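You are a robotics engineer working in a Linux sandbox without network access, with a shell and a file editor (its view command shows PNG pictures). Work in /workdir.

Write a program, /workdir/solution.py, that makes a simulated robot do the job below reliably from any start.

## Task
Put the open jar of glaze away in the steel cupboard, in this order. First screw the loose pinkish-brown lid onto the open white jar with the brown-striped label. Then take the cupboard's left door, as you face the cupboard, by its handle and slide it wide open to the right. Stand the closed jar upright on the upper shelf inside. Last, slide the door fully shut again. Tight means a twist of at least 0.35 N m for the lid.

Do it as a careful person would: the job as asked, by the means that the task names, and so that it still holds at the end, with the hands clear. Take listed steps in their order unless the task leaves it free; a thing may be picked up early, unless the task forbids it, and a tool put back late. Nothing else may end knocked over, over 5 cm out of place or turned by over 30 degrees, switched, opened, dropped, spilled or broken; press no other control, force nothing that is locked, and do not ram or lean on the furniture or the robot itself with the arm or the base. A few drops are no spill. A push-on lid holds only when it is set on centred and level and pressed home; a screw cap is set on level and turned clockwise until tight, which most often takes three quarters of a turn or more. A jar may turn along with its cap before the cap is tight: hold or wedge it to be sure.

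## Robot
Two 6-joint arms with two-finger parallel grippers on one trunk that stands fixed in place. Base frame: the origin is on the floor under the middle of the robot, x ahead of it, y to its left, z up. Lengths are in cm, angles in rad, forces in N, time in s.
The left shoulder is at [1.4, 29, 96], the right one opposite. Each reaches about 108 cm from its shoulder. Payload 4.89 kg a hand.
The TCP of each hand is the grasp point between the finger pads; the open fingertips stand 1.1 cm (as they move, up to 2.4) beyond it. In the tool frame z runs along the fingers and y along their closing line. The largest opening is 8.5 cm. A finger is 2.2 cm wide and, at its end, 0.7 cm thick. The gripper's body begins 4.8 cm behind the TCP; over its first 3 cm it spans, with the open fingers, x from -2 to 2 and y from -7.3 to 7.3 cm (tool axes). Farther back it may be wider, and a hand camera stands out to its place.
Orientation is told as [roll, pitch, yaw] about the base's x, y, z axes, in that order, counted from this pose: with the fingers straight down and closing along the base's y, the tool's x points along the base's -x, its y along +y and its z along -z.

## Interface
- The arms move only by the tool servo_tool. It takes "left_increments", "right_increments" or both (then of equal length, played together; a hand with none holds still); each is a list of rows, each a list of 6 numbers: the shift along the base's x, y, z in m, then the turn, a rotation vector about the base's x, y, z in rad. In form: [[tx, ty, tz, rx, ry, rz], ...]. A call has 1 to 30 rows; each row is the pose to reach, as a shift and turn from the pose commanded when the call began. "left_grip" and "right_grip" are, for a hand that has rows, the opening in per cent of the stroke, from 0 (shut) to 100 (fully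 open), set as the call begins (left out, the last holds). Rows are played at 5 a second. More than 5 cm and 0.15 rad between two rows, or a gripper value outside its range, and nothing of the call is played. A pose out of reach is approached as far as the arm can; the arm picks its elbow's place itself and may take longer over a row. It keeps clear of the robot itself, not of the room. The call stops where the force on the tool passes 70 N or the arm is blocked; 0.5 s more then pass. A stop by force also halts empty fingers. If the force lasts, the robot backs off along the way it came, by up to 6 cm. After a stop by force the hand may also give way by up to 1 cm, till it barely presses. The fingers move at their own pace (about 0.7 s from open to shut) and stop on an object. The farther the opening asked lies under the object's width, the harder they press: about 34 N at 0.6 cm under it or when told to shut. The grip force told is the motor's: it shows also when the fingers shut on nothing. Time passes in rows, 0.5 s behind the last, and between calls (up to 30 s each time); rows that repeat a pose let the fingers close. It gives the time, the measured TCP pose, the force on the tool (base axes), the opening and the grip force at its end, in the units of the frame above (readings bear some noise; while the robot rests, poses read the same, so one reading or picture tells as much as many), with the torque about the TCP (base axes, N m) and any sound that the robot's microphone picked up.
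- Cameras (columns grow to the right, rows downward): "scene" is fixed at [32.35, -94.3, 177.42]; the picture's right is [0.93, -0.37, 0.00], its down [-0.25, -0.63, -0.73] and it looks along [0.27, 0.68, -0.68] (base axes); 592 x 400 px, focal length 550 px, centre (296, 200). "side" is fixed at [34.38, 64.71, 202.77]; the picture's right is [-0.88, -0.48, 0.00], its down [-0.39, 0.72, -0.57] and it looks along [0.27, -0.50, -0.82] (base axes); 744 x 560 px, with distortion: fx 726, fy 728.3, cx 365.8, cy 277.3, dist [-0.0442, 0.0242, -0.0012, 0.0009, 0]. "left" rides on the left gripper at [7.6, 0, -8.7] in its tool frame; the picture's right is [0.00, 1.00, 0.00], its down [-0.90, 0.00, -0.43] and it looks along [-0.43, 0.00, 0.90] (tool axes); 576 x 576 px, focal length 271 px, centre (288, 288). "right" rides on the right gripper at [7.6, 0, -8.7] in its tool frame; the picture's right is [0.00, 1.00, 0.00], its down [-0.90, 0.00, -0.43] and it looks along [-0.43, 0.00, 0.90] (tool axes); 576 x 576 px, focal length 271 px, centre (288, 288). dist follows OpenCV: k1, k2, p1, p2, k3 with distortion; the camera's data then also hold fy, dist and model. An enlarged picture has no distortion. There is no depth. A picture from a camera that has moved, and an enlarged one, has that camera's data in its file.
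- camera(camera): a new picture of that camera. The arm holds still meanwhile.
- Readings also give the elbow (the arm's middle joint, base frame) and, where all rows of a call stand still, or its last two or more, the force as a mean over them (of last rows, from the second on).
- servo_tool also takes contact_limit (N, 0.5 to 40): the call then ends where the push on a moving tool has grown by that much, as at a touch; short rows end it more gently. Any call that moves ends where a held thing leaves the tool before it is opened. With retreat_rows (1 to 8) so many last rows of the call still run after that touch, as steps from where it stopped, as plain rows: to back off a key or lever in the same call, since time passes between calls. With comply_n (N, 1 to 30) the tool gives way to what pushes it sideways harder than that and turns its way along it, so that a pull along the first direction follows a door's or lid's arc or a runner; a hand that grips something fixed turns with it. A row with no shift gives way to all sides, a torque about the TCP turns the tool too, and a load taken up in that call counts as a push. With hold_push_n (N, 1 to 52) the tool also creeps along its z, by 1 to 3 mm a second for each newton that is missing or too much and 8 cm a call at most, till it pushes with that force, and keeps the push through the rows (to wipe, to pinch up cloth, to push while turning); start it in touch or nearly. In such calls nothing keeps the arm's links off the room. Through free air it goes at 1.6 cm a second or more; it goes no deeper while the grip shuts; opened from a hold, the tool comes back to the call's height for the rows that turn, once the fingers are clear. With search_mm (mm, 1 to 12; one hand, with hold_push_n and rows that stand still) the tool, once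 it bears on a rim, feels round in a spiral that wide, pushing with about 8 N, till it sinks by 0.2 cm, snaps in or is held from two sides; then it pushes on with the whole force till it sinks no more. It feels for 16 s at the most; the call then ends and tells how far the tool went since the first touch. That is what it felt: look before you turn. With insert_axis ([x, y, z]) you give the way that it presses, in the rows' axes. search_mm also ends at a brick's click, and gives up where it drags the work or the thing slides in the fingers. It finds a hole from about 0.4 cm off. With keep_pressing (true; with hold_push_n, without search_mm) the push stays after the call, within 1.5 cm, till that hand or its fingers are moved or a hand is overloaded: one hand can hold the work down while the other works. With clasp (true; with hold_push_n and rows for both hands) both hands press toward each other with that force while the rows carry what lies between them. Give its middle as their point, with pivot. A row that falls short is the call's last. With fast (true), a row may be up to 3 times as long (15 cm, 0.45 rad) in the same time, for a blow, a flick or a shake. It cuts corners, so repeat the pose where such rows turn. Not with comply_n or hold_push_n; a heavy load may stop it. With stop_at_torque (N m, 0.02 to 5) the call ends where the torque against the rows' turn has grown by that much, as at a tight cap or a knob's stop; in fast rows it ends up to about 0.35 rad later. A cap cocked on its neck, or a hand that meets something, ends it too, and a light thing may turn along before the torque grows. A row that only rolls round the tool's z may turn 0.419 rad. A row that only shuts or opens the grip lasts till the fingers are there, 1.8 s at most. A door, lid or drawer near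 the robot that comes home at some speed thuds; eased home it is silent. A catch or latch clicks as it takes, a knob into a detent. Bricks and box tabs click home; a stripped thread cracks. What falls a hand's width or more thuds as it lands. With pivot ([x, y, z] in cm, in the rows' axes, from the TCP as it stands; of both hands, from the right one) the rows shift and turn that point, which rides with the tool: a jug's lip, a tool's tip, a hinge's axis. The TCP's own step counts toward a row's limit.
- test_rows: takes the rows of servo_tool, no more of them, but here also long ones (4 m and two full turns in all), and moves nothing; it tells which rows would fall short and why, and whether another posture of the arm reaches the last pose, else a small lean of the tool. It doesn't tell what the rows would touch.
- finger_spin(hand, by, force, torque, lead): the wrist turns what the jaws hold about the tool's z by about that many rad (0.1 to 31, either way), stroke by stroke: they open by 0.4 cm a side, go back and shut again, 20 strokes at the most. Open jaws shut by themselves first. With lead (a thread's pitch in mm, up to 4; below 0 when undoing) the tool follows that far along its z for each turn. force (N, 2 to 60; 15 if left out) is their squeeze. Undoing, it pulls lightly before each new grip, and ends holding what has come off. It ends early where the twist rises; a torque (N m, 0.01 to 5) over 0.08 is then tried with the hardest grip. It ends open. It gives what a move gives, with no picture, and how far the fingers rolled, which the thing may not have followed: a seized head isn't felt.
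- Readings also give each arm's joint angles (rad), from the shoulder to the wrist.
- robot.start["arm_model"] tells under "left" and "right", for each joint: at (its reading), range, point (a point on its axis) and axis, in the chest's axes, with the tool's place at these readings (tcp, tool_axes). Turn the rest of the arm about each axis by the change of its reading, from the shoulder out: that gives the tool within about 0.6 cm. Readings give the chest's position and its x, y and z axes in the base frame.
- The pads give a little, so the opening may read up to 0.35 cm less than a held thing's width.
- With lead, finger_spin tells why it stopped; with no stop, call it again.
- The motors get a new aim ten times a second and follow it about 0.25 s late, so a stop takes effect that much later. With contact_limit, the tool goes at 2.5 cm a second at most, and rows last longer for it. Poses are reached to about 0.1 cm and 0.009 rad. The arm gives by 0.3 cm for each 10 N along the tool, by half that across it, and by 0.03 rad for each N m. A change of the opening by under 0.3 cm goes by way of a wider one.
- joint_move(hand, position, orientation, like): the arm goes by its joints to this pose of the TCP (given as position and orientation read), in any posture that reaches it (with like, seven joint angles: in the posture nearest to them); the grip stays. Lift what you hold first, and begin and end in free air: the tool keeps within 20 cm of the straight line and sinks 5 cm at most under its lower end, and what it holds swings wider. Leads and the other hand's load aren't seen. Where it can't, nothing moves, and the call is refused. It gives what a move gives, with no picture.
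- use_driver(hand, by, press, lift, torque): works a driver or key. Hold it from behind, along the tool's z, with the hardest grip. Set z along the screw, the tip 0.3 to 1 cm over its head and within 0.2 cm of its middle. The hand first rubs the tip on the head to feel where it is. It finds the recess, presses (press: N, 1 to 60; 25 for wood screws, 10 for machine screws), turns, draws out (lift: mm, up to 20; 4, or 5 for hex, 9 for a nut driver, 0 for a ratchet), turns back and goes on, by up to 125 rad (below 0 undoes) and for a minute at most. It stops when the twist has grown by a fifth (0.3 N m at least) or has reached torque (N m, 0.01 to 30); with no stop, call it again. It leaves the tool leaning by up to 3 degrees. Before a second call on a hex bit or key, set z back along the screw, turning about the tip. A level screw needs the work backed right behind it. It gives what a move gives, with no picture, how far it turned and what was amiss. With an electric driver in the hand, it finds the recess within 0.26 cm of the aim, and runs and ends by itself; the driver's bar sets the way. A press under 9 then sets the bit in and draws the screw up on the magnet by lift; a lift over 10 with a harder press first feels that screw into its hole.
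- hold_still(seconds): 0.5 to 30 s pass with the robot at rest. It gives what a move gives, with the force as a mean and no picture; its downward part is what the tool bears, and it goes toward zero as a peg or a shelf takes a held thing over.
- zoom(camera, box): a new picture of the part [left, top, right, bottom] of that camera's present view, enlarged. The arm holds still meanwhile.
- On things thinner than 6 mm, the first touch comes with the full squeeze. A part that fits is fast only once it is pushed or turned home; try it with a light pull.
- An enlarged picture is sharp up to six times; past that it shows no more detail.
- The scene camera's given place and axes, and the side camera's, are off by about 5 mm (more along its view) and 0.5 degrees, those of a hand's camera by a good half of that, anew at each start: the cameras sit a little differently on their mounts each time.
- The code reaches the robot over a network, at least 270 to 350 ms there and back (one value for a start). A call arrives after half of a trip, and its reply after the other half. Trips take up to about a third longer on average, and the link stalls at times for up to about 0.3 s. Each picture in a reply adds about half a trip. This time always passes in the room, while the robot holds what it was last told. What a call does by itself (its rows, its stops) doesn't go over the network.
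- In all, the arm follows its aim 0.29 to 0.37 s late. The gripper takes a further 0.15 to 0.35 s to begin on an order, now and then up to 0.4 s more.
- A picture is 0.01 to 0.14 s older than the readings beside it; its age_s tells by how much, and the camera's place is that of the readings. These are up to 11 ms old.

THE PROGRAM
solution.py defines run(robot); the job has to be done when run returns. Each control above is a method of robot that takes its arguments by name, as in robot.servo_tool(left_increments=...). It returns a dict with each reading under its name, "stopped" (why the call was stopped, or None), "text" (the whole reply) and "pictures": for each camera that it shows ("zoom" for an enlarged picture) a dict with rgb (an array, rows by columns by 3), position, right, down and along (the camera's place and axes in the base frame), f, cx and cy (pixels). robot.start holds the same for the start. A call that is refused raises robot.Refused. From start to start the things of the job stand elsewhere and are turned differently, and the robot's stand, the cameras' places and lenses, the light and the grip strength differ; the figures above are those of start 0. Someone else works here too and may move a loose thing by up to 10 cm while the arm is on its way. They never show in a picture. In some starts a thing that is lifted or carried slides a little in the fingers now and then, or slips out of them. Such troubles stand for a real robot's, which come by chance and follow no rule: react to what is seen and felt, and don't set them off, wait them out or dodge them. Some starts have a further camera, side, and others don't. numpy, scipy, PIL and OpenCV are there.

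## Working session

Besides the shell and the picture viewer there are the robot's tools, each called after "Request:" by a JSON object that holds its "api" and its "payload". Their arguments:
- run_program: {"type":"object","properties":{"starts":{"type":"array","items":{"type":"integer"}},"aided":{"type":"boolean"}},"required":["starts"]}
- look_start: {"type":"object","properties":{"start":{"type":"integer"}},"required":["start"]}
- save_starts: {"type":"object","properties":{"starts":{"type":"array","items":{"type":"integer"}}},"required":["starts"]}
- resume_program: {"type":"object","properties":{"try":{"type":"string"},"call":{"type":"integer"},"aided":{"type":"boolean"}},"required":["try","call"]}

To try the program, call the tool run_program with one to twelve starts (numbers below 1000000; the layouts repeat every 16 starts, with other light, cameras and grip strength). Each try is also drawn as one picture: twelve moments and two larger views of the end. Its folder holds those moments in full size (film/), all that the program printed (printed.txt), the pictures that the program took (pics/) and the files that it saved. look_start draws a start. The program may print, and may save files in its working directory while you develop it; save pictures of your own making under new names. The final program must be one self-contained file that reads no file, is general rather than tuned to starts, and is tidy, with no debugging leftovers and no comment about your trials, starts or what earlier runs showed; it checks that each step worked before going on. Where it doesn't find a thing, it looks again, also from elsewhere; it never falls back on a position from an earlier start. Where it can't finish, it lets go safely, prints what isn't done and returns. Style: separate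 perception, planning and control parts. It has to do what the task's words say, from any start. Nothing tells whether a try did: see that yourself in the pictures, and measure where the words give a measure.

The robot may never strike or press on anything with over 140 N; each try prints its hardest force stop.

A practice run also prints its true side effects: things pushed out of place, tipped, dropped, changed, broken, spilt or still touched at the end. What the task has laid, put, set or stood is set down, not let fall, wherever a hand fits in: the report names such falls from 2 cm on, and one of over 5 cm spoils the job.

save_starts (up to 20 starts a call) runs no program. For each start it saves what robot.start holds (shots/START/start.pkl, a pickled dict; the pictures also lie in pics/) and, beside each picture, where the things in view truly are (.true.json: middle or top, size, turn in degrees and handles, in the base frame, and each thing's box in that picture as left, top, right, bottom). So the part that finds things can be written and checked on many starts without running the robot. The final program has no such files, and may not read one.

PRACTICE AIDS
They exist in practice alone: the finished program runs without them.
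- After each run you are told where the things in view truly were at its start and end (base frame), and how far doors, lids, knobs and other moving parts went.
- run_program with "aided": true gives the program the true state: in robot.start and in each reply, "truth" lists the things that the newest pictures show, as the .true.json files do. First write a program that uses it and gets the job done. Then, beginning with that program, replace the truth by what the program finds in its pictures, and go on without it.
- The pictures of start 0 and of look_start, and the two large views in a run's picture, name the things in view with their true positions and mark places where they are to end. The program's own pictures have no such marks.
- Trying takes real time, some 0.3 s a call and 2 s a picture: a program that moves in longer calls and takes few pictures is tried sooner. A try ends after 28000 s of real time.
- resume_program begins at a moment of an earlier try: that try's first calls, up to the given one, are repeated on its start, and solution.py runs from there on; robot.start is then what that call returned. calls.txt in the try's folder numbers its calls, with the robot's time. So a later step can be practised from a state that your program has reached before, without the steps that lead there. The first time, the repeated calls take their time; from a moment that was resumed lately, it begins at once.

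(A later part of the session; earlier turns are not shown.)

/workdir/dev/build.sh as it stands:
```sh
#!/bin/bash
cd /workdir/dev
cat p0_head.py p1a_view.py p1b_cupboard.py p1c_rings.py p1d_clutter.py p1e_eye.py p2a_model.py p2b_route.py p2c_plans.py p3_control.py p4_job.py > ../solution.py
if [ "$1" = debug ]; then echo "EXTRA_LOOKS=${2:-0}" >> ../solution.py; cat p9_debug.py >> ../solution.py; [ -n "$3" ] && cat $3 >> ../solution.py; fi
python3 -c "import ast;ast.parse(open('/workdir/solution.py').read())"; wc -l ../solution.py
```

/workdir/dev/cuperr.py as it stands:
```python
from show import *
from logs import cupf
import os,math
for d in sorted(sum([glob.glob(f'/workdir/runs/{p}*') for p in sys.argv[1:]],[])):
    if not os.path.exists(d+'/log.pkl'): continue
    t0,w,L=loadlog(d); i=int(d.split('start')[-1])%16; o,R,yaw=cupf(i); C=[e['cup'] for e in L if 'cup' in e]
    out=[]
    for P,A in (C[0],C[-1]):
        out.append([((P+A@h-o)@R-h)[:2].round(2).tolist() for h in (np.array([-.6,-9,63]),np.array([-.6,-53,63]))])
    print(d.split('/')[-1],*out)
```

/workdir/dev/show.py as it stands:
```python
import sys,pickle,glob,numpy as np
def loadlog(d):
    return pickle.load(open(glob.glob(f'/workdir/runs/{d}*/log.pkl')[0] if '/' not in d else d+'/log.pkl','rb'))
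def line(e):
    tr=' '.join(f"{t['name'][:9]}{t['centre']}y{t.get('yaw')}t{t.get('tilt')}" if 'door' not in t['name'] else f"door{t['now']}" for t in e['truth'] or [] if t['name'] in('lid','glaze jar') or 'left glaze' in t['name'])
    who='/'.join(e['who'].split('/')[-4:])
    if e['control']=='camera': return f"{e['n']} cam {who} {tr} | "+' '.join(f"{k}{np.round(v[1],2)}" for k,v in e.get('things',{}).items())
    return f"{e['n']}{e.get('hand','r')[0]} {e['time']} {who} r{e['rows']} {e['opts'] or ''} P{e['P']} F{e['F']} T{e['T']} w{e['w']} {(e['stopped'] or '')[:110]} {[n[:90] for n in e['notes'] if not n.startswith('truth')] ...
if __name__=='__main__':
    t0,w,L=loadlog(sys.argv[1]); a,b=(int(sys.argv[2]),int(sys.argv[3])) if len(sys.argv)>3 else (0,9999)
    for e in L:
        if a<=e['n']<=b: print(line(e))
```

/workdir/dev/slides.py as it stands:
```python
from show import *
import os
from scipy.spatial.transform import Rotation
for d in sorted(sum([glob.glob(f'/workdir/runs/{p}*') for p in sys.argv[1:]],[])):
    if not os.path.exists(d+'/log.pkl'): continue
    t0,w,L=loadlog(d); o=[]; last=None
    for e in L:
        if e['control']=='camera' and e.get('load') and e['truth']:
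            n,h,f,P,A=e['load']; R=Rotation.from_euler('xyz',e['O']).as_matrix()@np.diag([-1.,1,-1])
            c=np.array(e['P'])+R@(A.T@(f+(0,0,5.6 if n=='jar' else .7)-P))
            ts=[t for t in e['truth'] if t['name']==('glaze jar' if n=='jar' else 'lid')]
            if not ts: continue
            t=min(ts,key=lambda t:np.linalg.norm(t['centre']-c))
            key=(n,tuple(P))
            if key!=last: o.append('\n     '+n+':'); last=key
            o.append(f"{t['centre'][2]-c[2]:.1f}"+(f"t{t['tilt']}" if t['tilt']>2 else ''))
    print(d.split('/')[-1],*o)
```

```bash
cd /workdir/dev; cat p4_job.py p9_debug.py story.py
```

```text
# ----------------------------------------------------------------------------
# The job: the steps, their checks and the way back from a setback
# ----------------------------------------------------------------------------

SURVEY_PLACES, SURVEY_REACH = (-45.0, -55.0, -35.0), 28.0
FEELING_OPENING = 4.6
SCREWING_PUSH, LEAST_SCREWING = 5.0, 2.5
SEATING_TORQUE, TIGHT_TORQUE, AIMED_TORQUE = 0.2, 0.45, 0.52


class Job:
    """Does the steps in their order; the arm that is farther from the work only helps to screw."""

    TRIES = 6

    def __init__(self, robot):
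        self.body, self.scene = Body(robot), Scene()
        self.near, self.far = (Worker(self.body, name, self.scene) for name in ("right", "left"))
        self.near.helper, self.far.helper = self.far, self.near
        self.surveys, self.screwed, self.door_shut = 0, 0.0, 0.0

    @property
    def jar(self):
        return self.scene.room.things["jar"]

    def run(self):
        steps = {"find the cupboard": self.find_cupboard,
                 "screw the lid on tight": self.close_jar,
                 "slide the door open": self.open_door,
                 "stand the jar on the shelf": self.shelve_jar,
                 "slide the door shut": lambda again: self.slide_door(self.door_shut, 0.5),
                 "draw the arm back": lambda again: self.near.rest()}
        for name, step in list(steps.items()):
            if not self.attempt(name, step):
                self.attempt("let go", lambda again: self.let_go())
                print("Not done:", ", ".join(steps))
                return
            del steps[name]
        print("The jar is closed and put away, and the door is shut.")

    def attempt(self, name, step):
        for tries in range(self.TRIES):
            try:
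                if tries:
                    self.let_go()
                step(again=tries > 0)
                return True
            except Setback as setback:
                print(f"Could not {name}: {setback}.")
        return False

    def let_go(self):
        """Free both hands, the one with a load last, and send the far arm to its rest."""
        if self.scene.room:
            for worker in sorted((self.near, self.far), key=lambda worker: bool(worker.load)):
                worker.let_go()
                if worker is self.far:
                    worker.rest()

    # Looking

    def find_cupboard(self, again):
        pictures = dict(self.body.robot.start["pictures"])
        if again:
            for hand in (self.near.hand, self.far.hand):
                hand.glide([Pose(hand.pose.point, turn((0, 1, 0), -0.2) @ hand.pose.axes)])
            pictures = {camera: self.body.picture(camera) for camera in pictures}
        cupboard, score = fit_cupboard([View(picture) for picture in pictures.values()])
        expect(score > 0.2, "its edges do not show in the pictures")
        self.scene.room = Room(cupboard, Clutter())
        work = cupboard.outer((0, -TOP_WIDTH / 3, TOP_Z))
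        self.near, self.far = sorted((self.near, self.far),
                                     key=lambda worker: np.linalg.norm(worker.arm.base - work))
        self.far.rest()

    def survey(self):
        """Look over the top, each time from elsewhere; what lies far aside is kept as last seen."""
        near, first = self.near, not self.surveys
        v = SURVEY_PLACES[self.surveys % len(SURVEY_PLACES)]
        plan = expect(near.planner.survey(v), "no place to look at the top from")
        near.travel(plan)
        shots = [near.eye.shot()]
        for pose in plan.way_in[1:]:
            near.hand.glide([pose], 3.5)
            shots.append(near.eye.shot())
        if first:
            near.eye.calibrate(shots)
        views = [near.eye.view(shots[index]) for index in (1, 0, 2, 3)]
        if first:
            rough = self.scene.room.cupboard
            self.scene.change(cupboard=halfway(rough, fit_cupboard(views, rough)[0]))
        self.surveys += 1
        cupboard, earlier = self.scene.room.cupboard, self.scene.room.clutter.points
        jar = find_on_top(views, OPEN_JAR, cupboard) or find_on_top(views, CLOSED_JAR, cupboard)
        things = [expect(jar, "the jar is not in sight")]
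        if jar.ring is JAR_MOUTH:
            things.append(expect(find_on_top(views, LID, cupboard), "the lid is not in sight"))
        aside = earlier[np.abs(earlier[:, 1] - v) > SURVEY_REACH]
        depth = max(18.0, *(cupboard.inner(thing.foot)[0] for thing in things)) + 14.0
        clutter = Clutter([*aside, *find_clutter(views, cupboard, things)], depth)
        self.scene.change(things={thing.name: thing for thing in things}, clutter=clutter)

    # Moving the jar

    def move_jar(self, plan):
        """Stand the jar that is held at the end of the plan's way and see that it stands there."""
        near = self.near
        near.carry(plan.way_on[:-1])
        expect(near.hand.touch_down(plan.end) < 2.5, "the jar met something over its place")
        near.release()
        near.hand.glide(plan.way_out[:1], 1.5)
        self.scene.locate("jar", near.eye.view())
        near.hand.glide(plan.way_out)

    def make_jar_handy(self, *tests):
        """Move the jar on the top, if need be, so that the first test that can be passed is."""
        for test in tests:
            if test(self.near.planner):
                return
            if self.near.planner.staging(test):
                self.move_jar(self.near.take("jar", lambda planner: planner.staging(test)))
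                return
        raise Setback("the arms cannot work with the jar anywhere on the top")

    # The lid

    def close_jar(self, again):
        tests = (lambda planner: planner.workable(in_place=True, least_score=Planner.AMPLE_GAP),
                 lambda planner: planner.workable(in_place=True),
                 lambda planner: planner.workable(in_place=False))
        self.survey()
        self.make_jar_handy(*tests)
        if self.jar.ring is JAR_MOUTH:
            self.set_lid_on()
            self.make_jar_handy(*tests)
        self.screw_lid(self.hold_jar())
        self.let_go()
        self.scene.place(CLOSED_JAR.at(self.jar.foot))

    def set_lid_on(self):
        near = self.near
        near.carry(near.take("lid", Planner.lid_pick).way_on)
        for _ in range(3):
            near.travel(expect(near.planner.lid_setting(near.load), "the lid cannot get to the jar"))
            view = near.eye.view()
            if np.linalg.norm(self.scene.locate("jar", view)) < 0.9:
                break
        lid = find_held_lid(view, near.load.thing_at(near.hand.pose))
        near.load = Load(expect(lid, "the lid does not sit well in the fingers"), near.hand.pose)
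        self.seat_lid(near.load.tool_for(self.jar.foot + LID_SEAT_Z * UP))
        near.release()
        self.scene.remove(LID)
        self.scene.place(COVERED_JAR.at(self.jar.foot))
        self.screwed = 0.0
        near.hand.glide([near.hand.pose.backed(5.0)])

    def seat_lid(self, seat):
        """Lower the lid over the neck; if it lands on the rim, try again nearer to the touch."""
        hand = self.near.hand
        hand.glide([seat.shifted(2.5 * UP)], 1.5)
        try:
            for _ in range(8):
                hanging = hand.torque
                if hand.touch_down(seat) < 0.4:
                    return
                hand.glide([hand.pose.shifted(-0.17 * UP)])
                toward = np.cross(UP, hand.torque - hanging)
                seat = seat.shifted(0.1 * toward / (np.linalg.norm(toward) + 1e-3))
                hand.glide([hand.pose.shifted(0.6 * UP)])
            raise Setback("the lid keeps landing on the rim")
        except Setback:
            hand.glide([seat.shifted(4.0 * UP)], 1.0)
            raise

    def hold_jar(self):
        """Hold the jar with one arm, on the top if the far one reaches it; give the other arm."""
        hold = self.near.planner.helping().holding()
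        if hold:
            holder = self.far
            self.near.travel(hold.partner)
            holder.take("jar", Planner.holding, self.near.eye)
        else:
            holder = self.near
            holder.carry(holder.take("jar", Planner.meeting).way_on)
        self.scene.place(holder.load.thing_at(holder.way_back[-1]))
        return holder.helper

    def reach_lid(self, turner):
        """Feel how high the lid is on the held jar, put the fingers round it and give that pose."""
        hand, plan = turner.hand, expect(turner.planner.screwing(), "the arm cannot get at the lid")
        turner.travel(plan)
        hand.set_opening(FEELING_OPENING)
        tips_on_lid = Pose(self.jar.top + fingertip_reach(FEELING_OPENING) * UP, plan.grip.axes)
        grip = plan.grip.shifted(hand.touch_down(tips_on_lid, depth=3.0) * UP)
        hand.glide([hand.pose.shifted(0.7 * UP)])
        hand.set_opening(plan.opening)
        expect(not hand.feel([grip]), "the fingers do not pass the lid")
        return grip

    def screw_lid(self, turner):
        """Turn the lid, stroke by stroke, till it is tight."""
        hand, grip = turner.hand, self.reach_lid(turner)
        for _ in range(6):
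            turner.grip("lid")
            wound = hand.joints[-1]
            tight = self.screw_stroke(hand)
            turned = abs(hand.joints[-1] - wound)
            if tight and self.screwed + turned < LEAST_SCREWING:
                hand.glide([grip])
                raise Setback("the lid sticks too early on its thread")
            self.screwed += turned
            expect(turner.helper.holds("jar"), "the jar has left the fingers")
            turner.release()
            if tight:
                return
            hand.glide([grip])
        raise Setback("the lid turns without getting tight")

    @staticmethod
    def screw_stroke(hand):
        """One stroke, which ends in small steps once the lid resists; tell whether it is tight."""
        angles = np.linspace(0, SCREW_STROKE, 16)
        if not hand.twist(angles, SEATING_TORQUE, hold_push_n=SCREWING_PUSH):
            return False
        for _ in range(10):
            hand.twist([TIGHTENING_TURN / 10] * 2, 2 * AIMED_TORQUE)
            if hand.torque[2] >= AIMED_TORQUE:
                break
        return hand.torque[2] >= TIGHT_TORQUE

    # The cupboard

    def open_door(self, again):
        """Open the door up to its stop, which tells more exactly where it will be shut."""
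        self.slide_door(DOOR_TRAVEL, 1.8)
        self.door_shut = self.scene.room.door - DOOR_TRAVEL

    def slide_door(self, travel, tolerance):
        """Slide the door by its handle till it stops, which should be at about that travel."""
        near, hand = self.near, self.near.hand
        plan = expect(near.planner.sliding(travel), "the arm cannot get at the door's handle")
        near.travel(plan)
        expect(not hand.feel([plan.grip]), "the hand met something on its way to the handle")
        near.grip("handle")
        along = -self.scene.room.cupboard.axes[:, 1]
        onward = along * np.sign(travel - DOOR_TRAVEL / 2)
        try:
            hand.glide([plan.end.shifted(-2.0 * onward)], 2.0)
            stopped = hand.ease_home(plan.end.shifted(2.5 * onward), onward)
        finally:
            door = travel + (hand.pose.point - plan.end.point) @ along
            self.scene.change(door=door)
        expect(near.holds("handle"), "the handle has left the fingers")
        expect(stopped and abs(door - travel) < tolerance, f"the door stands {door:.1f} cm open")
        near.release()
        hand.glide([hand.pose.shifted(plan.way_out[0].point - plan.end.point)])

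    def shelve_jar(self, again):
        if again:
            if self.jar.foot[2] < APRON_Z and self.jar_on_shelf():
                return
            self.survey()
        self.make_jar_handy(Planner.shelving)
        self.move_jar(self.near.take("jar", Planner.shelving))

    def jar_on_shelf(self):
        """Whether the jar is seen to stand on the shelf, well behind its edge."""
        cupboard = self.scene.room.cupboard
        self.near.travel(expect(self.near.planner.shelf_view(), "no place to look at the shelf from"))
        middle = CLOSED_JAR.at(cupboard.outer((SHELF_DEPTH, -27.0, SHELF_Z)))
        jar = find_near(self.near.eye.view(), middle)
        return bool(jar) and cupboard.inner(jar.foot)[0] > SHELF_U + jar.radius


def run(robot):
    Job(robot).run()

# ---- development logging
import pickle, traceback, time as _time
LOG=[]
_call=Body.call
def _logged(self,control,**a):
    who='/'.join(f.name for f in traceback.extract_stack()[:-1] if f.name not in ('run','attempt','<module>','_logged','call','play','glide','picture','shot','view','_run','main','_run_code','_run_module_as_main','<lambda>'))
    t=_time.time(); r=_call(self,control,**a); R=self.readings
    if control=='test_rows':
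        if 'every' not in r['text']: print('test_rows',len(LOG),who,r['text'][:200])
        _logged.n+=1; return r
    n=a.get('camera') or ('left' if 'left_increments' in a else 'right'); n=n if n in('left','right') else 'right'; o='left' if n=='right' else 'right'
    W=JOB.near if JOB.near.hand.name==n else JOB.far; _logged.n+=1
    e=dict(n=len(LOG)+1,call=_logged.n,hand=n,control=control,who=who,time=R['time'],opts={k:v for k,v in a.items() if 'incre' not in k},rows=len(a.get(n+'_increments',())),stopped=r.get('stopped'),
           P=R[n+'_position'],O=R[n+'_orientation'],F=R[n+'_wrist_force'],T=R[n+'_wrist_torque'],w=R[n+'_width'],g=R[n+'_gripper_force'],q=R[n+'_joint angles'],truth=r.get('truth'),
           other={k:R[o+'_'+k] for k in ('position','orientation','wrist_force','wrist_torque','width','joint angles')},
           notes=[l for l in r.get('text','').split('\n') if l and not l.startswith(('left','right','chest','time','stopped'))],pics=list(r.get('pictures',{})),real=_time.time()-t)
    room=JOB.scene.room
    if room:
        e['things']={k:(v.height,v.foot) for k,v in room.things.items()}; e['cup']=(room.cupboard.point,room.cupboard.axes); e['door']=room.door
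        e['load']=W.load and (W.load.thing.name,W.load.thing.height,W.load.thing.foot,W.load.grip.point,W.load.grip.axes)
    if control=='camera' and a['camera']==n:
        p=dict(r['pictures'][n]); p['rgb']=cv2.imencode('.png',np.asarray(p['rgb']))[1]; e['pic']=p; e['eye']=(W.eye.mount,W.eye.tool_axes)
    LOG.append(e); return r
_logged.n=0
Body.call=_logged
_expect=expect
def expect(c,msg):
    if not c: print('  [setback after entry',len(LOG),']')
    return _expect(c,msg)
if EXTRA_LOOKS:
    _carry=Worker.carry
    def _c(self,poses):
        for p in poses:
            _carry(self,[p]); self.eye.shot()
    Worker.carry=_c
    _lg=Job.let_go
    def _l(self):
        _lg(self); self.near.eye.shot()
    Job.let_go=_l
def run(robot):
    global JOB
    JOB=Job(robot)
    try: JOB.run()
    finally: pickle.dump((robot.start.get('truth'),JOB.near.hand.name,LOG),open('log.pkl','wb'))
from logs import *
import dataclasses,sys,time,os
from dataclasses import replace
m=load('p0_head.py','p1a_view.py','p1b_cupboard.py','p1c_rings.py','p1d_clutter.py','p1e_eye.py','p2a_model.py','p2b_route.py','p2c_plans.py')
def points(i):
    """clutter points of a layout from a logged first survey"""
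    fn=f'/tmp/clut{i}.pkl'
    if not os.path.exists(fn):
        from runlib import shots,loadlog
        d=sorted(f for f in glob.glob('/workdir/runs/02[2-9]_*') if int(f.split('start')[-1])%16==i and os.path.exists(f+'/log.pkl'))[-1]
        V=[v for v in shots(m,d) if v.who.endswith('survey')][:4]; e=loadlog(d)[2][V[-1].n]; K={1.5:m.LID,11.3:m.OPEN_JAR}
        pickle.dump(m.find_clutter([V[j] for j in (1,0,2,3)],m.Pose(*e['cup']),[K[h].at(f) for h,f in e['things'].values()]),open(fn,'wb'))
    return pickle.load(open(fn,'rb'))
def setup(i,dj=(0,0,0),dl=(0,0,0)):
    s=start(i); o,R,yaw=cupf(i); cb=m.Pose(o,R); jar=m.OPEN_JAR.at(m.at_height(truth(i)['glaze jar']['centre'],90)+dj); lid=m.LID.at(cb.outer([17,-57,90])+dl)
    w='left' if i==2 else 'right'; o='right' if i==2 else 'left'
    q={w:np.delete(s[w+'_joint angles'],2),o:m.REST}
    return m.Arm(w,s),m.Arm(o,s),q,m.Room(cb,m.Clutter(points(i),max(18,cb.inner(jar.foot)[0],cb.inner(lid.foot)[0])+14),{'jar':jar,'lid':lid})
class Fail(Exception): pass
def story(near,far,q,room):
    cb=room.cupboard; out=[]; other={near:far,far:near}
    def R(a): return replace(room,parked=other[a].obstacle(q[other[a].name],8.5))
    def P(a=near): return m.Planner(a,R(a),other[a])
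    def need(p,tag):
        if not p: raise Fail('NO '+tag)
        return p
    def go(a,j,tag,op=8.5,load=()):
        need(m.Router(R(a),a,q[a.name],j,op,load).corners(),'WAY '+tag); q[a.name]=j
    def do(a,p,tag,op=8.5,load=()):
        need(p,tag); go(a,p.joints,tag,op,load); out.append(f'{tag} {p.score:.1f}')
        q[a.name]=a.solve([[p.grip,*p.way_on,*p.way_out][-1]])[0]; return p
    def handy(*tests):
        nonlocal room
        for t in tests:
            if t(P()): return
            p=P().staging(t)
            if p:
                do(near,p,'stage'); room=room.having(m.Load(P().jar,p.grip).thing_at(p.end)); out.append(str(cb.inner(P().jar.foot)[:2].round())); return
        raise Fail('UNWORKABLE')
    tests=(lambda p:p.workable(True,3.0),lambda p:p.workable(True),lambda p:p.workable(False))
    try:
        do(near,P().survey(-45),'survey'); out.pop(); handy(*tests)
        p=do(near,P().lid_pick(),'lid'); L=m.Load(room.things['lid'],p.grip); room=room.without(m.LID)
        do(near,P().lid_setting(L),'set',6.4,L.balls); room=room.having(m.COVERED_JAR.at(P().jar.foot)); handy(*tests)
        h=P().helping().holding()
        if h:
            go(near,h.partner.joints,'wait',7.9); h=do(far,P(far).holding(),'hold'); p=do(near,P().screwing(),'screw',7.9)
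            q[near.name]=near.solve([p.end.backed(8)])[0] if near.solve([p.end.backed(8)]) is not None else q[near.name]
            q[far.name]=far.solve([h.grip.backed(8)])[0]; go(far,m.REST,'far rest')
        else:
            h=do(near,P().meeting(),'meet'); jar=P().jar; room=room.having(m.Load(jar,h.grip).thing_at(h.end)); do(far,P(far).screwing(),'screw'); go(far,m.REST,'far rest',7.9)
            room=room.having(jar); q[near.name]=near.solve([h.grip.backed(8)])[0]
        room=room.having(m.CLOSED_JAR.at(P().jar.foot))
        do(near,P().sliding(44),'open',7.9); room=replace(room,door=44); handy(m.Planner.shelving)
        p=do(near,P().shelving(),'shelf',5); out.append(f'dip{math.asin(-p.way_on[2].axes[2,2])-math.asin(-p.grip.axes[2,2]):.2f}'); room=room.having(m.Load(P().jar,p.grip).thing_at(p.end))
        do(near,P().sliding(0),'shut'); room=replace(room,door=0); go(near,m.REST,'rest',5)
    except Fail as f: out.append('FAIL '+str(f))
    return ' '.join(out)
if __name__=='__main__':
  if sys.argv[1]=='plain':
    for i in map(int,sys.argv[2:]) if sys.argv[2:] else range(16):
        a=setup(i); t=time.time(); print(i,a[3].cupboard.inner(a[3].things['jar'].foot)[:2].round(),story(*a),f'{time.time()-t:.0f}s',flush=True)
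  else:
    for k in range(int(sys.argv[1]),int(sys.argv[2]),int(sys.argv[3]) if sys.argv[3:] else 1):
        i=k%16; rng=np.random.default_rng(k)
        while True:
            a=rng.uniform(0,6.283); r=rng.uniform(3,10); d=np.array([r*np.cos(a),r*np.sin(a),0]); which=rng.random()<0.65
            A=setup(i,*((d,(0,0,0)) if which else ((0,0,0),d))); room=A[3]; cb=room.cupboard
            J,Ld=(cb.inner(room.things[n].foot) for n in('jar','lid'))
            if which and J[0]<3 or np.linalg.norm((J-Ld)[:2])<8: continue
            if (room.clutter.distance(np.array([J+(0,0,6),J+(0,0,11),Ld+(0,0,2)]))<(5,5,4)).any(): continue
            break
        t=time.time(); s=story(*A); print(k,i,J[:2].round(),Ld[:2].round(),s,f'{time.time()-t:.0f}s',flush=True)
```

```bash
cd /workdir/dev; ./build.sh debug 1; nohup python3 story.py 0 160 > /tmp/story_a.txt 2>&1 &
sleep 2; echo started
```

```text
1652 ../solution.py
started
```

Request:
{"api": "run_program", "payload": {"starts": [24,25,23,50,60,17], "aided": true}}

```text
start 24: the program ran to its end; ended at 400 s after 189 calls; force stops 0; side effects: none; picture: runs/025_start24/film.png
truly, at the start (base frame, cm): glaze jar middle [85.6, -17.9, 95.6], turned -3.0 degrees; left glaze cupboard sliding door middle [79.2, -8.4, 52.8], slid to 0.0 (shut 0.0, open 44.0)
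truly, at the end (base frame, cm): glaze jar middle [93.6, -5.7, 60.1], turned 7.0 degrees; left glaze cupboard sliding door middle [79.2, -8.4, 52.8], slid to -0.0 (shut 0.0, open 44.0)
truly, parts that move: left glaze cupboard sliding door slides from 0 (shut) to 440 (open) mm: 0 at the start, 0 to 440 on the way, -0 at the end; right glaze cupboard sliding door slides from 0 (shut) to 440 (open) mm: 0 at the start, 0 to 0 on the way, 0 at the end
The jar is closed and put away, and the door is shut.

start 25: the program ran to its end; ended at 404 s after 193 calls; force stops 0; side effects: none; picture: runs/025_start25/film.png
truly, at the start (base frame, cm): glaze jar middle [85.0, -13.3, 95.6], turned -164.0 degrees; left glaze cupboard sliding door middle [74.2, -8.4, 52.8], slid to 0.0 (shut 0.0, open 44.0); lid middle [87.0, -32.0, 90.7], turned 180.0 degrees; rinsing bowl middle [86.0, 7.0, 93.6], turned 180.0 degrees
truly, at the end (base frame, cm): glaze jar middle [87.6, 0.1, 60.1], turned -159.0 degrees; left glaze cupboard sliding door middle [74.2, -8.4, 52.8], slid to -0.0 (shut 0.0, open 44.0)
truly, parts that move: left glaze cupboard sliding door slides from 0 (shut) to 440 (open) mm: 0 at the start, 0 to 440 on the way, -0 at the end; right glaze cupboard sliding door slides from 0 (shut) to 440 (open) mm: 0 at the start, 0 to 0 on the way, 0 at the end
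The jar is closed and put away, and the door is shut.

start 23: the program ran to its end; ended at 448 s after 223 calls; force stops 0; side effects: none; picture: runs/025_start23/film.png
truly, at the start (base frame, cm): glaze jar middle [82.9, -25.8, 95.6], turned -99.0 degrees; left glaze cupboard sliding door middle [59.2, -8.4, 52.8], slid to 0.0 (shut 0.0, open 44.0); lid middle [72.0, -32.0, 90.7], turned -180.0 degrees; rinsing bowl middle [71.0, 7.0, 93.6], turned -180.0 degrees
truly, at the end (base frame, cm): glaze jar middle [73.1, 0.1, 60.1], turned -84.0 degrees; left glaze cupboard sliding door middle [59.2, -8.4, 52.8], slid to -0.0 (shut 0.0, open 44.0)
truly, parts that move: left glaze cupboard sliding door slides from 0 (shut) to 440 (open) mm: 0 at the start, 0 to 440 on the way, -0 at the end; right glaze cupboard sliding door slides from 0 (shut) to 440 (open) mm: 0 at the start, 0 to 0 on the way, 0 at the end
The jar is closed and put away, and the door is shut.

start 50: the program ran to its end; ended at 459 s after 209 calls; force stops 0; side effects: none; picture: runs/025_start50/film.png
truly, at the start (base frame, cm): glaze jar middle [63.7, 88.6, 95.6], turned 62.0 degrees; left glaze cupboard sliding door middle [47.8, 78.3, 52.8], slid to 0.0 (shut 0.0, open 44.0)
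truly, at the end (base frame, cm): glaze jar middle [56.0, 90.4, 60.1], turned 78.0 degrees; left glaze cupboard sliding door middle [47.8, 78.3, 52.8], slid to 0.0 (shut 0.0, open 44.0)
truly, parts that move: left glaze cupboard sliding door slides from 0 (shut) to 440 (open) mm: 0 at the start, 0 to 440 on the way, 0 at the end; right glaze cupboard sliding door slides from 0 (shut) to 440 (open) mm: 0 at the start, 0 to 0 on the way, 0 at the end
The jar is closed and put away, and the door is shut.

start 60: the program ran to its end; ended at 400 s after 198 calls; force stops 0; side effects: none; picture: runs/025_start60/film.png
truly, at the start (base frame, cm): glaze jar middle [89.1, -5.1, 95.6], turned 88.0 degrees; left glaze cupboard sliding door middle [59.2, -8.4, 52.8], slid to 0.0 (shut 0.0, open 44.0); rinsing bowl middle [71.0, 7.0, 93.6], turned -180.0 degrees; lid middle [72.0, -32.0, 90.7], turned -180.0 degrees
truly, at the end (base frame, cm): glaze jar middle [72.5, 0.2, 60.1], turned 86.0 degrees; left glaze cupboard sliding door middle [59.2, -8.4, 52.8], slid to -0.0 (shut 0.0, open 44.0)
truly, parts that move: left glaze cupboard sliding door slides from 0 (shut) to 440 (open) mm: 0 at the start, 0 to 440 on the way, -0 at the end; right glaze cupboard sliding door slides from 0 (shut) to 440 (open) mm: 0 at the start, 0 to 0 on the way, 0 at the end
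The jar is closed and put away, and the door is shut.

start 17: the program ran to its end; ended at 343 s after 162 calls; force stops 0; side effects: none; picture: runs/025_start17/film.png
truly, at the start (base frame, cm): glaze jar middle [84.9, -26.4, 95.6], turned -5.0 degrees; left glaze cupboard sliding door middle [84.2, -8.4, 52.8], slid to 0.0 (shut 0.0, open 44.0)
truly, at the end (base frame, cm): glaze jar middle [97.4, -10.0, 60.1], turned -6.0 degrees; left glaze cupboard sliding door middle [84.2, -8.4, 52.8], slid to -0.0 (shut 0.0, open 44.0)
truly, parts that move: left glaze cupboard sliding door slides from 0 (shut) to 440 (open) mm: 0 at the start, 0 to 440 on the way, -0 at the end; right glaze cupboard sliding door slides from 0 (shut) to 440 (open) mm: 0 at the start, 0 to 0 on the way, 0 at the end
The jar is closed and put away, and the door is shut.
```

```bash
cd /workdir/dev; python3 twists.py 025_; python3 slides.py 025_; python3 cuperr.py 025_; wc -l /tmp/story_a.txt; grep FAIL /tmp/story_a.txt
```

```text
025_start17 grip 40.3 | taps 102.65 [rel 185 dz 5.6 t0] 104.1 
    w6.43 F0 1.50:T0.05/dz-0.08/F4,4 
    w6.36 F1 1.50:T0.07/dz-0.06/F6,8 
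    w6.45 F1 1.37:T-0.28/dz-0.07/F2,1! 1.39:T0.04 1.42:T0.32 1.44:T0.36 1.47:T0.39 1.50:T0.4 1.53:T0.47 1.55:T0.49 1.58:T0.54 [rel 284 dz 5.3 t0]
025_start23 grip 23.5 | taps 103.24 (F2.8 T[-0.06, 0.02]) 103.26 103.27 103.29 102.44 [rel 297 dz 5.6 t0] 104.11 
    w6.41 F4 1.50:T0.06/dz-0.07/F2,4 
    w6.49 F3 1.49:T0.07/dz-0.10/F2,5 
    w6.46 F2 1.38:T-0.3/dz-0.10/F1,-0! 1.39:T0.11 1.42:T0.31 1.44:T0.34 1.47:T0.29 1.50:T0.35 1.53:T0.42 1.56:T0.49 1.59:T0.5 1.62:T0.55 [rel 37 dz 5.3 t0]
025_start24 grip 33.5 | taps 102.67 [rel 200 dz 5.6 t0] 104.1 
    w6.33 F1 1.50:T0.03/dz-0.10/F1,4 
    w6.5 F0 1.49:T0.07/dz-0.09/F3,4 
    w6.42 F0 1.38:T-0.31/dz-0.08/F2,2! 1.40:T0.12 1.42:T0.23 1.45:T0.33 1.48:T0.4 1.51:T0.43 1.54:T0.48 1.57:T0.5 1.59:T0.55 [rel 299 dz 5.3 t0]
025_start25 grip 31.4 | taps 102.66 [rel 328 dz 5.6 t0] 104.13 
    w6.47 F2 1.49:T-0.01/dz-0.10/F1,7 
    w6.42 F3 1.50:T0.08/dz-0.09/F2,6 
    w6.39 F0 1.37:T-0.27/dz-0.09/F1,1! 1.39:T0.19 1.41:T0.28 1.44:T0.3 1.47:T0.42 1.50:T0.44 1.53:T0.48 1.56:T0.52 [rel 68 dz 5.3 t0]
025_start50 grip 29.5 | taps 102.49 [rel 163 dz 5.6 t0] [rel 163 dz 5.6 t0] 107.11 
    w6.42 F1 1.50:T0.08/dz-0.20/F2,5 
    w6.33 F2 1.50:T0.12/dz-0.18/F1,6 
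    w6.45 F0 1.37:T-0.32/dz-0.16/F1,1! 1.38:T0.23 1.41:T0.27 1.44:T0.36 1.46:T0.41 1.49:T0.45 1.52:T0.44 1.55:T0.5 1.58:T0.54 [rel 263 dz 5.3 t0]
025_start60 grip 35.3 | taps 103.32 (F4.3 T[-0.08, -0.03]) 102.45 [rel 93 dz 5.6 t0] 104.12 
    w6.37 F3 1.50:T0.07/dz-0.10/F3,4 
    w6.4 F3 1.50:T0.07/dz-0.11/F2,4 
    w6.49 F3 1.36:T-0.27/dz-0.10/F1,2! 1.37:T0.28 1.40:T0.22 1.43:T0.3 1.46:T0.4 1.49:T0.44 1.52:T0.44 1.54:T0.48 1.57:T0.52 [rel 193 dz 5.3 t0]
025_start17 
     lid: 0.1 0.1 0.1 
     jar: -0.1 -0.0 -0.1 -0.1 -0.0 -0.0
025_start23 
     jar: 0.0 -0.0 
     lid: 0.1 0.1 0.2 
     jar: -0.0 0.1 -0.2t28 -0.2t29 -0.0 -0.0
025_start24 
     jar: 0.1 0.1 
     lid: 0.1 0.0 0.1 
     jar: 0.1 0.1 0.1 0.2 -0.5t3 -0.6t7
025_start25 
     jar: -0.1 0.0 
     lid: 0.0 -0.0 0.1 
     jar: 0.0 -0.1 0.0 -0.0 -0.1 -0.1
025_start50 
     jar: 0.1 0.1 
     lid: 0.1 0.1 0.1 
     jar: 0.1 0.1 0.1 0.1 0.1 
     jar: 0.0 -0.0 -0.1 -0.0 -0.0 -0.1
025_start60 
     jar: 0.1 0.1 
     lid: 0.1 0.1 0.1 
     jar: -0.0 0.0 -0.2t29 -0.1t29 -0.0 0.0
025_start17 [[-0.1, 0.05], [-0.19, 0.05]] [[0.0, 0.1], [-0.07, 0.1]]
025_start23 [[0.17, -0.24], [0.26, -0.24]] [[0.21, 0.03], [0.29, 0.03]]
025_start24 [[-0.43, -0.38], [-0.41, -0.38]] [[-0.11, -0.43], [-0.13, -0.43]]
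025_start25 [[-0.1, 0.07], [0.1, 0.07]] [[-0.14, 0.07], [0.01, 0.07]]
025_start50 [[2.34, -0.52], [2.37, -0.52]] [[0.98, -0.97], [1.67, -0.96]]
025_start60 [[-0.26, 0.37], [-0.13, 0.37]] [[-0.2, 0.09], [-0.03, 0.09]]
105 /tmp/story_a.txt
23 7 [ 25. -58.] [ 17. -57.] FAIL UNWORKABLE 5s
```

View /workdir/runs/025_start23/film.png

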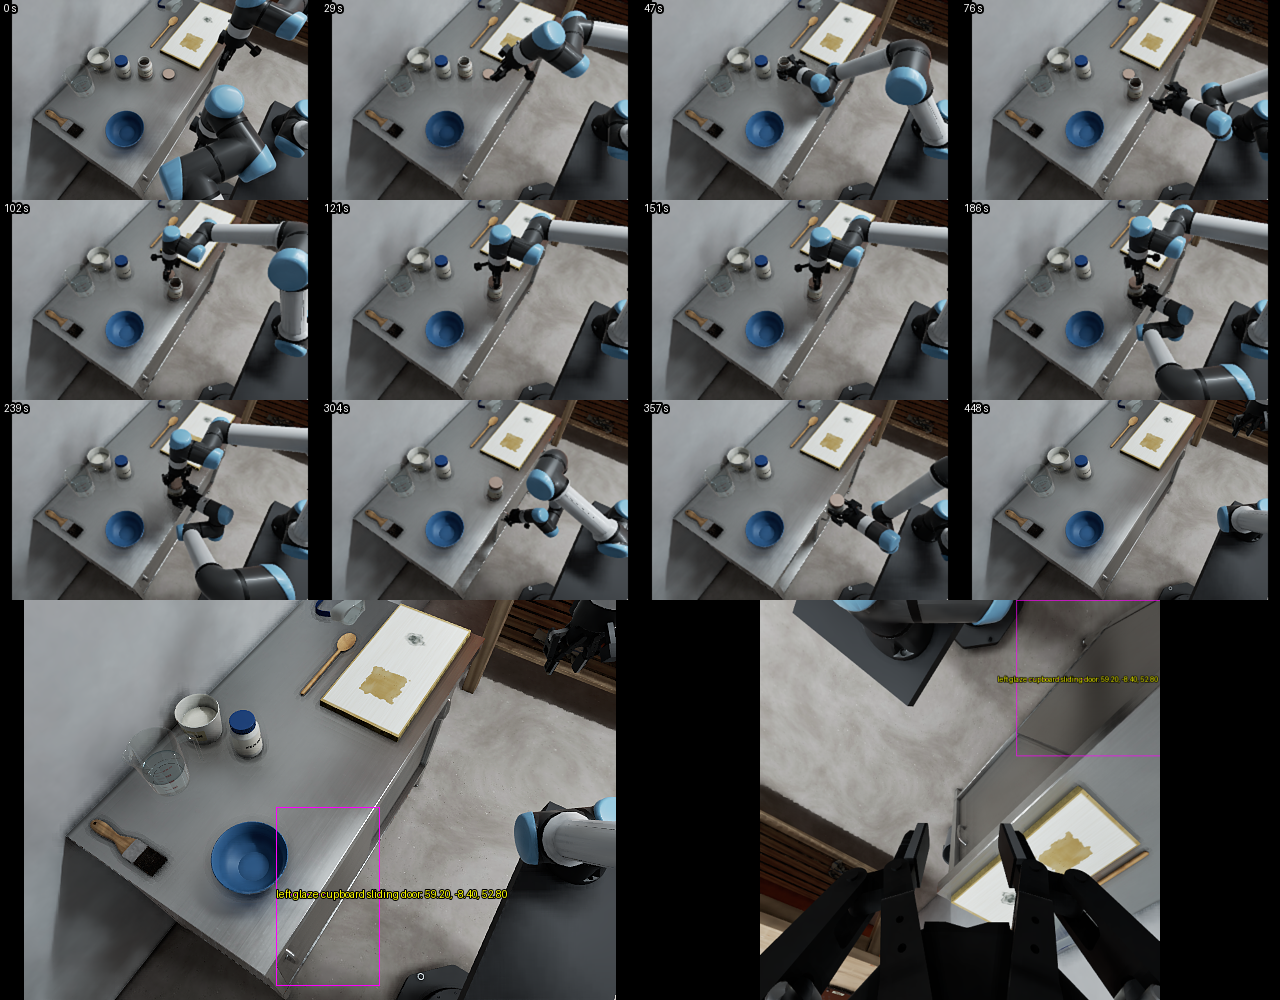

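```bash
cd /workdir/dev; cat cuperr.py; cat show.py; python3 show.py 025_start50 | cut -c1-230 | sed -n '110,200p'; grep -h -i -E "thud|click|crack" /workdir/runs/025_*/calls.txt | head
```

```text
from show import *
from logs import cupf
import os,math
for d in sorted(sum([glob.glob(f'/workdir/runs/{p}*') for p in sys.argv[1:]],[])):
    if not os.path.exists(d+'/log.pkl'): continue
    t0,w,L=loadlog(d); i=int(d.split('start')[-1])%16; o,R,yaw=cupf(i); C=[e['cup'] for e in L if 'cup' in e]
    out=[]
    for P,A in (C[0],C[-1]):
        out.append([((P+A@h-o)@R-h)[:2].round(2).tolist() for h in (np.array([-.6,-9,63]),np.array([-.6,-53,63]))])
    print(d.split('/')[-1],*out)
import sys,pickle,glob,numpy as np
def loadlog(d):
    return pickle.load(open(glob.glob(f'/workdir/runs/{d}*/log.pkl')[0] if '/' not in d else d+'/log.pkl','rb'))
def line(e):
    tr=' '.join(f"{t['name'][:9]}{t['centre']}y{t.get('yaw')}t{t.get('tilt')}" if 'door' not in t['name'] else f"door{t['now']}" for t in e['truth'] or [] if t['name'] in('lid','glaze jar') or 'left glaze' in t['name'])
    who='/'.join(e['who'].split('/')[-4:])
    if e['control']=='camera': return f"{e['n']} cam {who} {tr} | "+' '.join(f"{k}{np.round(v[1],2)}" for k,v in e.get('things',{}).items())
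    return f"{e['n']}{e.get('hand','r')[0]} {e['time']} {who} r{e['rows']} {e['opts'] or ''} P{e['P']} F{e['F']} T{e['T']} w{e['w']} {(e['stopped'] or '')[:110]} {[n[:90] for n in e['notes'] if not n.startswith('truth')] or ''}"
if __name__=='__main__':
    t0,w,L=loadlog(sys.argv[1]); a,b=(int(sys.argv[2]),int(sys.argv[3])) if len(sys.argv)>3 else (0,9999)
    for e in L:
        if a<=e['n']<=b: print(line(e))
110l 330.6 slide_door/ease_home/feel/servo r28 {'contact_limit': 8.0} P[58.84, 61.72, 63.5] F[-2.8, 0.5, 3.2] T[0.01, -0.11, -0.06] w1.08 stopped in row 12 (left hand): the force on the tool changed by as much as was asked; the co
111l 332.9 open_door/slide_door/ease_home/servo r5  P[58.84, 61.72, 63.5] F[-6.2, 4.6, 3.2] T[0.0, 0.0, -0.11] w1.08  
112l 335.2 open_door/slide_door/ease_home/servo r5  P[58.84, 61.72, 63.5] F[-9.0, 8.5, 3.1] T[-0.11, 0.14, -0.12] w1.08  
113l 338.8 slide_door/release/set_opening/servo r6 {'left_grip': 58.82352941176471} P[58.84, 61.72, 63.5] F[0.7, -0.2, 0.4] T[0.01, 0.02, -0.02] w5.04  
114l 340.8 open_door/slide_door/servo r4  P[54.27, 56.39, 63.52] F[0.9, 0.6, 0.3] T[-0.01, -0.03, 0.03] w5.04  
115l 349.2 travel/go/follow/servo r28  P[57.27, 56.6, 100.65] F[0.0, 0.6, 0.6] T[-0.03, 0.0, 0.02] w5.04  
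116l 351.4 travel/go/follow/servo r5  P[56.26, 59.08, 108.84] F[0.0, -0.2, 0.1] T[0.01, 0.01, 0.01] w5.04  
117l 354.2 approach/travel/set_opening/servo r6 {'left_grip': 100.0} P[56.28, 59.07, 108.83] F[1.1, 0.1, 0.0] T[-0.03, 0.01, 0.0] w8.5  
118 cam shelve_jar/take/approach glaze jar[62.4, 71.3, 95.6]y62.0t0 door44.0 lid[62.4, 71.3, 100.9]y-36.0t0 lid[79.2, 93.4, 100.9]y-45.0t0 | jar[62.53 71.41 90.  ]
119l 357.5 shelve_jar/take/approach/servo r7  P[58.99, 64.59, 100.31] F[0.9, -0.5, -0.4] T[-0.02, -0.04, -0.01] w8.5  
120 cam shelve_jar/take/approach glaze jar[62.4, 71.3, 95.6]y62.0t0 door44.0 lid[62.4, 71.3, 100.9]y-36.0t0 lid[79.2, 93.4, 100.9]y-45.0t0 | jar[62.34 71.03 90.  ]
121l 362.8 take/approach/feel/servo r18 {'contact_limit': 5.0} P[62.25, 70.74, 97.08] F[-0.6, -0.1, 0.0] T[-0.01, 0.04, -0.02] w8.5  
122l 365.3 take/grip/set_opening/servo r6 {'left_grip': 0.0} P[62.24, 70.74, 97.09] F[0.7, 1.6, 2.7] T[-0.04, 0.05, -0.04] w7.57  
123l 367.0 move_jar/_c/carry/servo r2  P[62.24, 70.71, 98.4] F[0.3, 0.3, -3.2] T[-0.04, 0.0, 0.0] w7.57  
124 cam shelve_jar/move_jar/_c glaze jar[62.5, 71.2, 97.0]y61.0t0 door44.0 lid[62.5, 71.3, 102.2]y-37.0t0 lid[79.2, 93.4, 100.9]y-45.0t0 | 
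125l 374.1 carry/_skim/feel/servo r28 {'contact_limit': 3.0} P[55.83, 58.46, 98.56] F[0.6, -0.6, -3.6] T[-0.03, -0.01, 0.04] w7.57  
126l 376.1 carry/_skim/feel/servo r5 {'contact_limit': 3.0} P[54.93, 56.49, 98.44] F[0.8, 0.2, -3.8] T[-0.01, 0.0, -0.05] w7.57  
127 cam shelve_jar/move_jar/_c glaze jar[55.2, 57.0, 97.0]y61.0t0 door44.0 lid[55.2, 57.1, 102.3]y-37.0t0 lid[79.2, 93.4, 100.9]y-45.0t0 | 
128l 379.7 move_jar/_c/carry/servo r9  P[44.4, 67.02, 100.15] F[0.1, -0.6, -3.7] T[0.0, -0.02, -0.01] w7.57  
129 cam shelve_jar/move_jar/_c glaze jar[44.5, 67.6, 98.7]y78.0t0 door44.0 lid[44.5, 67.6, 104.0]y-19.0t0 lid[79.2, 93.4, 100.9]y-45.0t0 | 
130l 384.5 move_jar/_c/carry/servo r15  P[44.13, 66.9, 73.43] F[0.1, -0.2, -3.5] T[-0.04, 0.01, -0.02] w7.57  
131 cam shelve_jar/move_jar/_c glaze jar[44.3, 67.5, 72.0]y78.0t0 door44.0 lid[44.2, 67.5, 77.3]y-19.0t0 | 
132l 388.0 move_jar/_c/carry/servo r8  P[49.52, 76.81, 65.01] F[0.2, -0.5, -3.3] T[0.0, 0.0, -0.01] w7.57  
133 cam shelve_jar/move_jar/_c glaze jar[49.6, 77.4, 63.6]y78.0t0 door44.0 lid[49.6, 77.4, 68.8]y-19.0t0 | 
134l 394.9 carry/_skim/feel/servo r28 {'contact_limit': 3.0} P[55.78, 89.25, 65.05] F[-0.2, -0.7, -3.0] T[0.02, 0.01, 0.0] w7.57  
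135l 396.3 carry/_skim/feel/servo r2 {'contact_limit': 3.0} P[55.98, 89.77, 64.98] F[0.9, -0.1, -4.0] T[-0.01, 0.01, 0.03] w7.57  
136 cam shelve_jar/move_jar/_c glaze jar[56.1, 90.4, 63.5]y78.0t0 door44.0 lid[56.1, 90.4, 68.8]y-19.0t0 lid[79.2, 93.4, 100.9]y-45.0t0 | 
137l 398.9 move_jar/touch_down/feel/servo r6 {'contact_limit': 3.0} P[55.86, 89.71, 62.82] F[-0.4, 0.4, -3.2] T[-0.02, 0.03, 0.01] w7.57  
138l 401.9 move_jar/touch_down/feel/servo r24 {'contact_limit': 3.0} P[55.87, 89.82, 61.59] F[-0.3, 0.4, -3.1] T[-0.05, 0.04, 0.01] w7.57 stopped in row 11 (left hand): the force on the tool changed by as much as was asked; the co
139l 404.5 move_jar/release/set_opening/servo r6 {'left_grip': 100.0} P[55.88, 89.83, 61.59] F[-0.6, -0.3, 0.8] T[0.02, 0.0, 0.03] w8.51  
140l 407.0 shelve_jar/move_jar/servo r6  P[54.89, 83.08, 64.85] F[0.0, 1.0, 0.3] T[0.01, 0.0, 0.0] w8.51  
141 cam shelve_jar/move_jar glaze jar[56.0, 90.4, 60.1]y78.0t0 door44.0 lid[56.0, 90.4, 65.4]y-19.0t0 | jar[55.94 90.22 54.5 ]
142l 410.4 shelve_jar/move_jar/servo r8  P[49.14, 71.84, 64.64] F[0.1, 1.0, -0.2] T[-0.05, -0.01, -0.01] w8.51  
143l 417.3 travel/go/follow/servo r28  P[54.2, 57.95, 63.09] F[0.5, 0.5, -0.6] T[0.01, -0.04, 0.0] w8.51  
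144l 419.2 travel/go/follow/servo r3  P[54.25, 57.18, 63.29] F[0.5, -0.5, 1.1] T[-0.01, 0.02, -0.01] w8.51  
145l 421.9 slide_door/travel/set_opening/servo r6 {'left_grip': 58.82352941176471} P[54.24, 57.19, 63.28] F[0.2, 0.5, 0.0] T[-0.01, 0.0, 0.0] w5.04  
146l 426.0 slide_door/feel/servo r16 {'contact_limit': 5.0} P[59.29, 62.24, 63.21] F[-1.1, -0.2, 0.1] T[0.01, 0.02, -0.02] w5.04  
147l 429.0 slide_door/grip/set_opening/servo r6 {'left_grip': 0.0} P[59.37, 62.29, 63.13] F[2.3, 1.7, 0.6] T[0.0, 0.03, 0.0] w1.32  
148l 434.6 slide_door/servo r22  P[29.59, 91.89, 63.21] F[20.6, 19.1, -3.7] T[0.03, 0.05, 0.04] w1.08  
149l 440.5 slide_door/ease_home/feel/servo r28 {'contact_limit': 8.0} P[27.88, 92.97, 63.29] F[0.4, -1.0, -1.0] T[0.15, 0.01, 0.04] w1.08 stopped in row 25 (left hand): the force on the tool changed by as much as was asked; the co
150l 443.0 slide_door/ease_home/servo r6  P[27.88, 92.97, 63.29] F[1.5, -3.4, 0.9] T[0.17, -0.03, 0.06] w1.08  
151l 445.4 slide_door/ease_home/servo r6  P[27.88, 92.97, 63.29] F[7.1, -6.6, 0.6] T[-0.09, 0.11, 0.06] w1.08  
152l 448.6 slide_door/release/set_opening/servo r6 {'left_grip': 58.82352941176471} P[27.9, 92.96, 63.29] F[-0.5, 0.2, 0.1] T[0.0, -0.01, 0.01] w5.03  
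153l 450.7 slide_door/servo r4  P[22.73, 88.21, 63.28] F[0.3, 0.0, 0.0] T[0.0, -0.01, 0.01] w5.03  
154l 457.8 rest/go/follow/servo r28  P[32.8, 54.1, 123.3] F[0.3, 1.3, 0.4] T[-0.01, 0.03, -0.03] w5.03  
155l 459.3 rest/go/follow/servo r1  P[32.79, 54.09, 123.33] F[0.4, 0.5, -0.2] T[0.01, 0.02, 0.02] w5.03  
```

```bash
cd /workdir/dev; cat data.py logs.py runlib.py | head -120; ls /workdir/shots | wc -l; ls /workdir/shots | tr '\n' ' '
```

```text
from base import *
import os
def start(i): return pickle.load(open(f'/workdir/shots/{i}/start.pkl','rb'))
def truth(i):
    th={}
    for f in glob.glob(f'/workdir/shots/{i}/pics/*.true.json'):
        for t in json.load(open(f))['things']: th[t['name']]=t
    return th
def cup(i):
    t=truth(i%16)['left glaze cupboard sliding door']; a=t['axis']; yaw=math.atan2(a[0],-a[1])
    return np.array([t['centre'][0],t['centre'][1],0]),rot(UP,yaw),yaw
def pic(path):
    p=json.load(open(path[:-4]+'.json')); p={k:(np.array(v) if isinstance(v,list) else v) for k,v in p.items()}
    p['rgb']=cv2.imread(path)[...,::-1].copy(); return p
def sample(p,X):
    uv=project(p,X).astype(np.float32)-0.5; ok=((X-p['position'])@p['along']>1)&(uv[...,0]>0)&(uv[...,1]>0)&(uv[...,0]<p['rgb'].shape[1]-1)&(uv[...,1]<p['rgb'].shape[0]-1)
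    im=cv2.remap(p['rgb'],uv[...,0],uv[...,1],cv2.INTER_LINEAR).astype(np.float32); im[~ok]=np.nan
    return im
def cupf(i):
    o,R,yaw=cup(i); return o+R@np.array([-4.2,33.4,0]),R,yaw
from devlib import *
import numpy as np,pickle,cv2,math
def logs():
    for f in sorted(glob.glob('/workdir/runs/010_*/log.pkl')):
        s,w,log=pickle.load(open(f,'rb')); yield int(f.split('start')[1].split('/')[0]),s,w,log
def mount(m,s,w):
    from scipy.spatial.transform import Rotation
    T=m.Pose(np.array(s[w+'_position']),Rotation.from_euler('xyz',s[w+'_orientation']).as_matrix()@m.FINGERS_DOWN)
    F=m.View(s['pictures'][w]).frame
    return m.Pose(F.inner(T.point),F.axes.T@T.axes)
def tool_of(m,view,mt): return m.Pose(view.frame.outer(mt.point),view.frame.axes@mt.axes)
NOM=np.array([0,3.178,11.081])
def views(m,s,w,log):
    mt=m.Pose(NOM,mount(m,s,w).axes); offs=[]
    for tag,p,P,A,op,tr in log[:4]:
        v=m.View(p); offs.append(m.camera_offset(v,tool_of(m,v,mt)))
    off=np.median(offs,0); out=[]
    for tag,p,P,A,op,tr in log:
        T=tool_of(m,m.View(p),mt); v=m.View(p,p['position']+T.axes@off); v.tag=tag; v.tool=T; v.truth=tr; out.append(v)
    return out
def cached(m,extra=0):
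    import os
    fn='/tmp/offs.pkl'; C=pickle.load(open(fn,'rb')) if os.path.exists(fn) else {}
    for i,s,w,log in logs():
        mt=m.Pose(NOM,mount(m,s,w).axes)
        if i not in C:
            C[i]=np.median([m.camera_offset(m.View(l[1]),tool_of(m,m.View(l[1]),mt)) for l in log[:4]],0); pickle.dump(C,open(fn,'wb'))
        out=[]
        for tag,p,P,A,op,tr in log:
            T=tool_of(m,m.View(p),mt); v=m.View(p,p['position']+T.axes@(C[i]+extra)+P-T.point); T=m.Pose(P,T.axes); v.opening=op; v.tag=tag; v.tool=T; v.truth=tr; out.append(v)
        o,R,yaw=cupf(i); cb=m.Pose(o,R); jar=np.array(truth(i%16)['glaze jar']['centre']); lid=cb.outer([17,-57,90])
        for v in out:
            for t in v.truth:
                if t['name']=='lid' and t['centre'][2]<92: lid=np.array(t['centre'])
        yield i,s,out,cb,m.at_height(jar,90),m.at_height(lid,90)
from devlib import *
import numpy as np,pickle,cv2,math
from show import loadlog
from scipy.spatial.transform import Rotation
def full(): return load('p0_head.py','p1a_view.py','p1b_cupboard.py','p1c_rings.py','p1d_clutter.py','p1e_eye.py','p2a_model.py','p2b_route.py','p2c_plans.py')
def shots(m,d):
    t0,w,L=loadlog(d); eyes={e.get('hand'):e['eye'] for e in L if 'eye' in e}
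    for e in L:
        if 'pic' in e:
            eye=eyes[e.get('hand')]
            p=dict(e['pic']); p['rgb']=cv2.imdecode(p['rgb'],1); tool=m.Pose(np.array(e['P']),m.View(p).frame.axes@eye[1])
            v=m.View(p,tool.outer(eye[0])); v.tool=tool; v.e=e; v.n=e['n']; v.who=e['who']
            tr=e['truth'] or []; v.jar=next((t for t in tr if t['name']=='glaze jar'),None)
            kw=[t for t in tr if t['name']=='lid' and not (abs(t['centre'][2]-100.9)<0.05 and m.Pose(*e['cup']).inner(t['centre'])[0]>29 and (v.jar is None or np.linalg.norm(np.subtract(t['centre'],v.jar['centre'])[:2])>3))]
            v.lid=kw[0] if kw else None
            yield v
def grid(ims,cols,fn='/workdir/view/m.png'):
    ims=[np.clip(i,0,255).astype(np.uint8) for i in ims]; ims=[i if i.ndim==3 else np.dstack([i]*3) for i in ims]
    while len(ims)%cols: ims.append(0*ims[0])
    cv2.imwrite(fn,np.vstack([np.hstack(ims[k:k+cols]) for k in range(0,len(ims),cols)])[...,::-1])
16
0 1 10 11 12 13 14 15 2 3 4 5 6 7 8 9 
```

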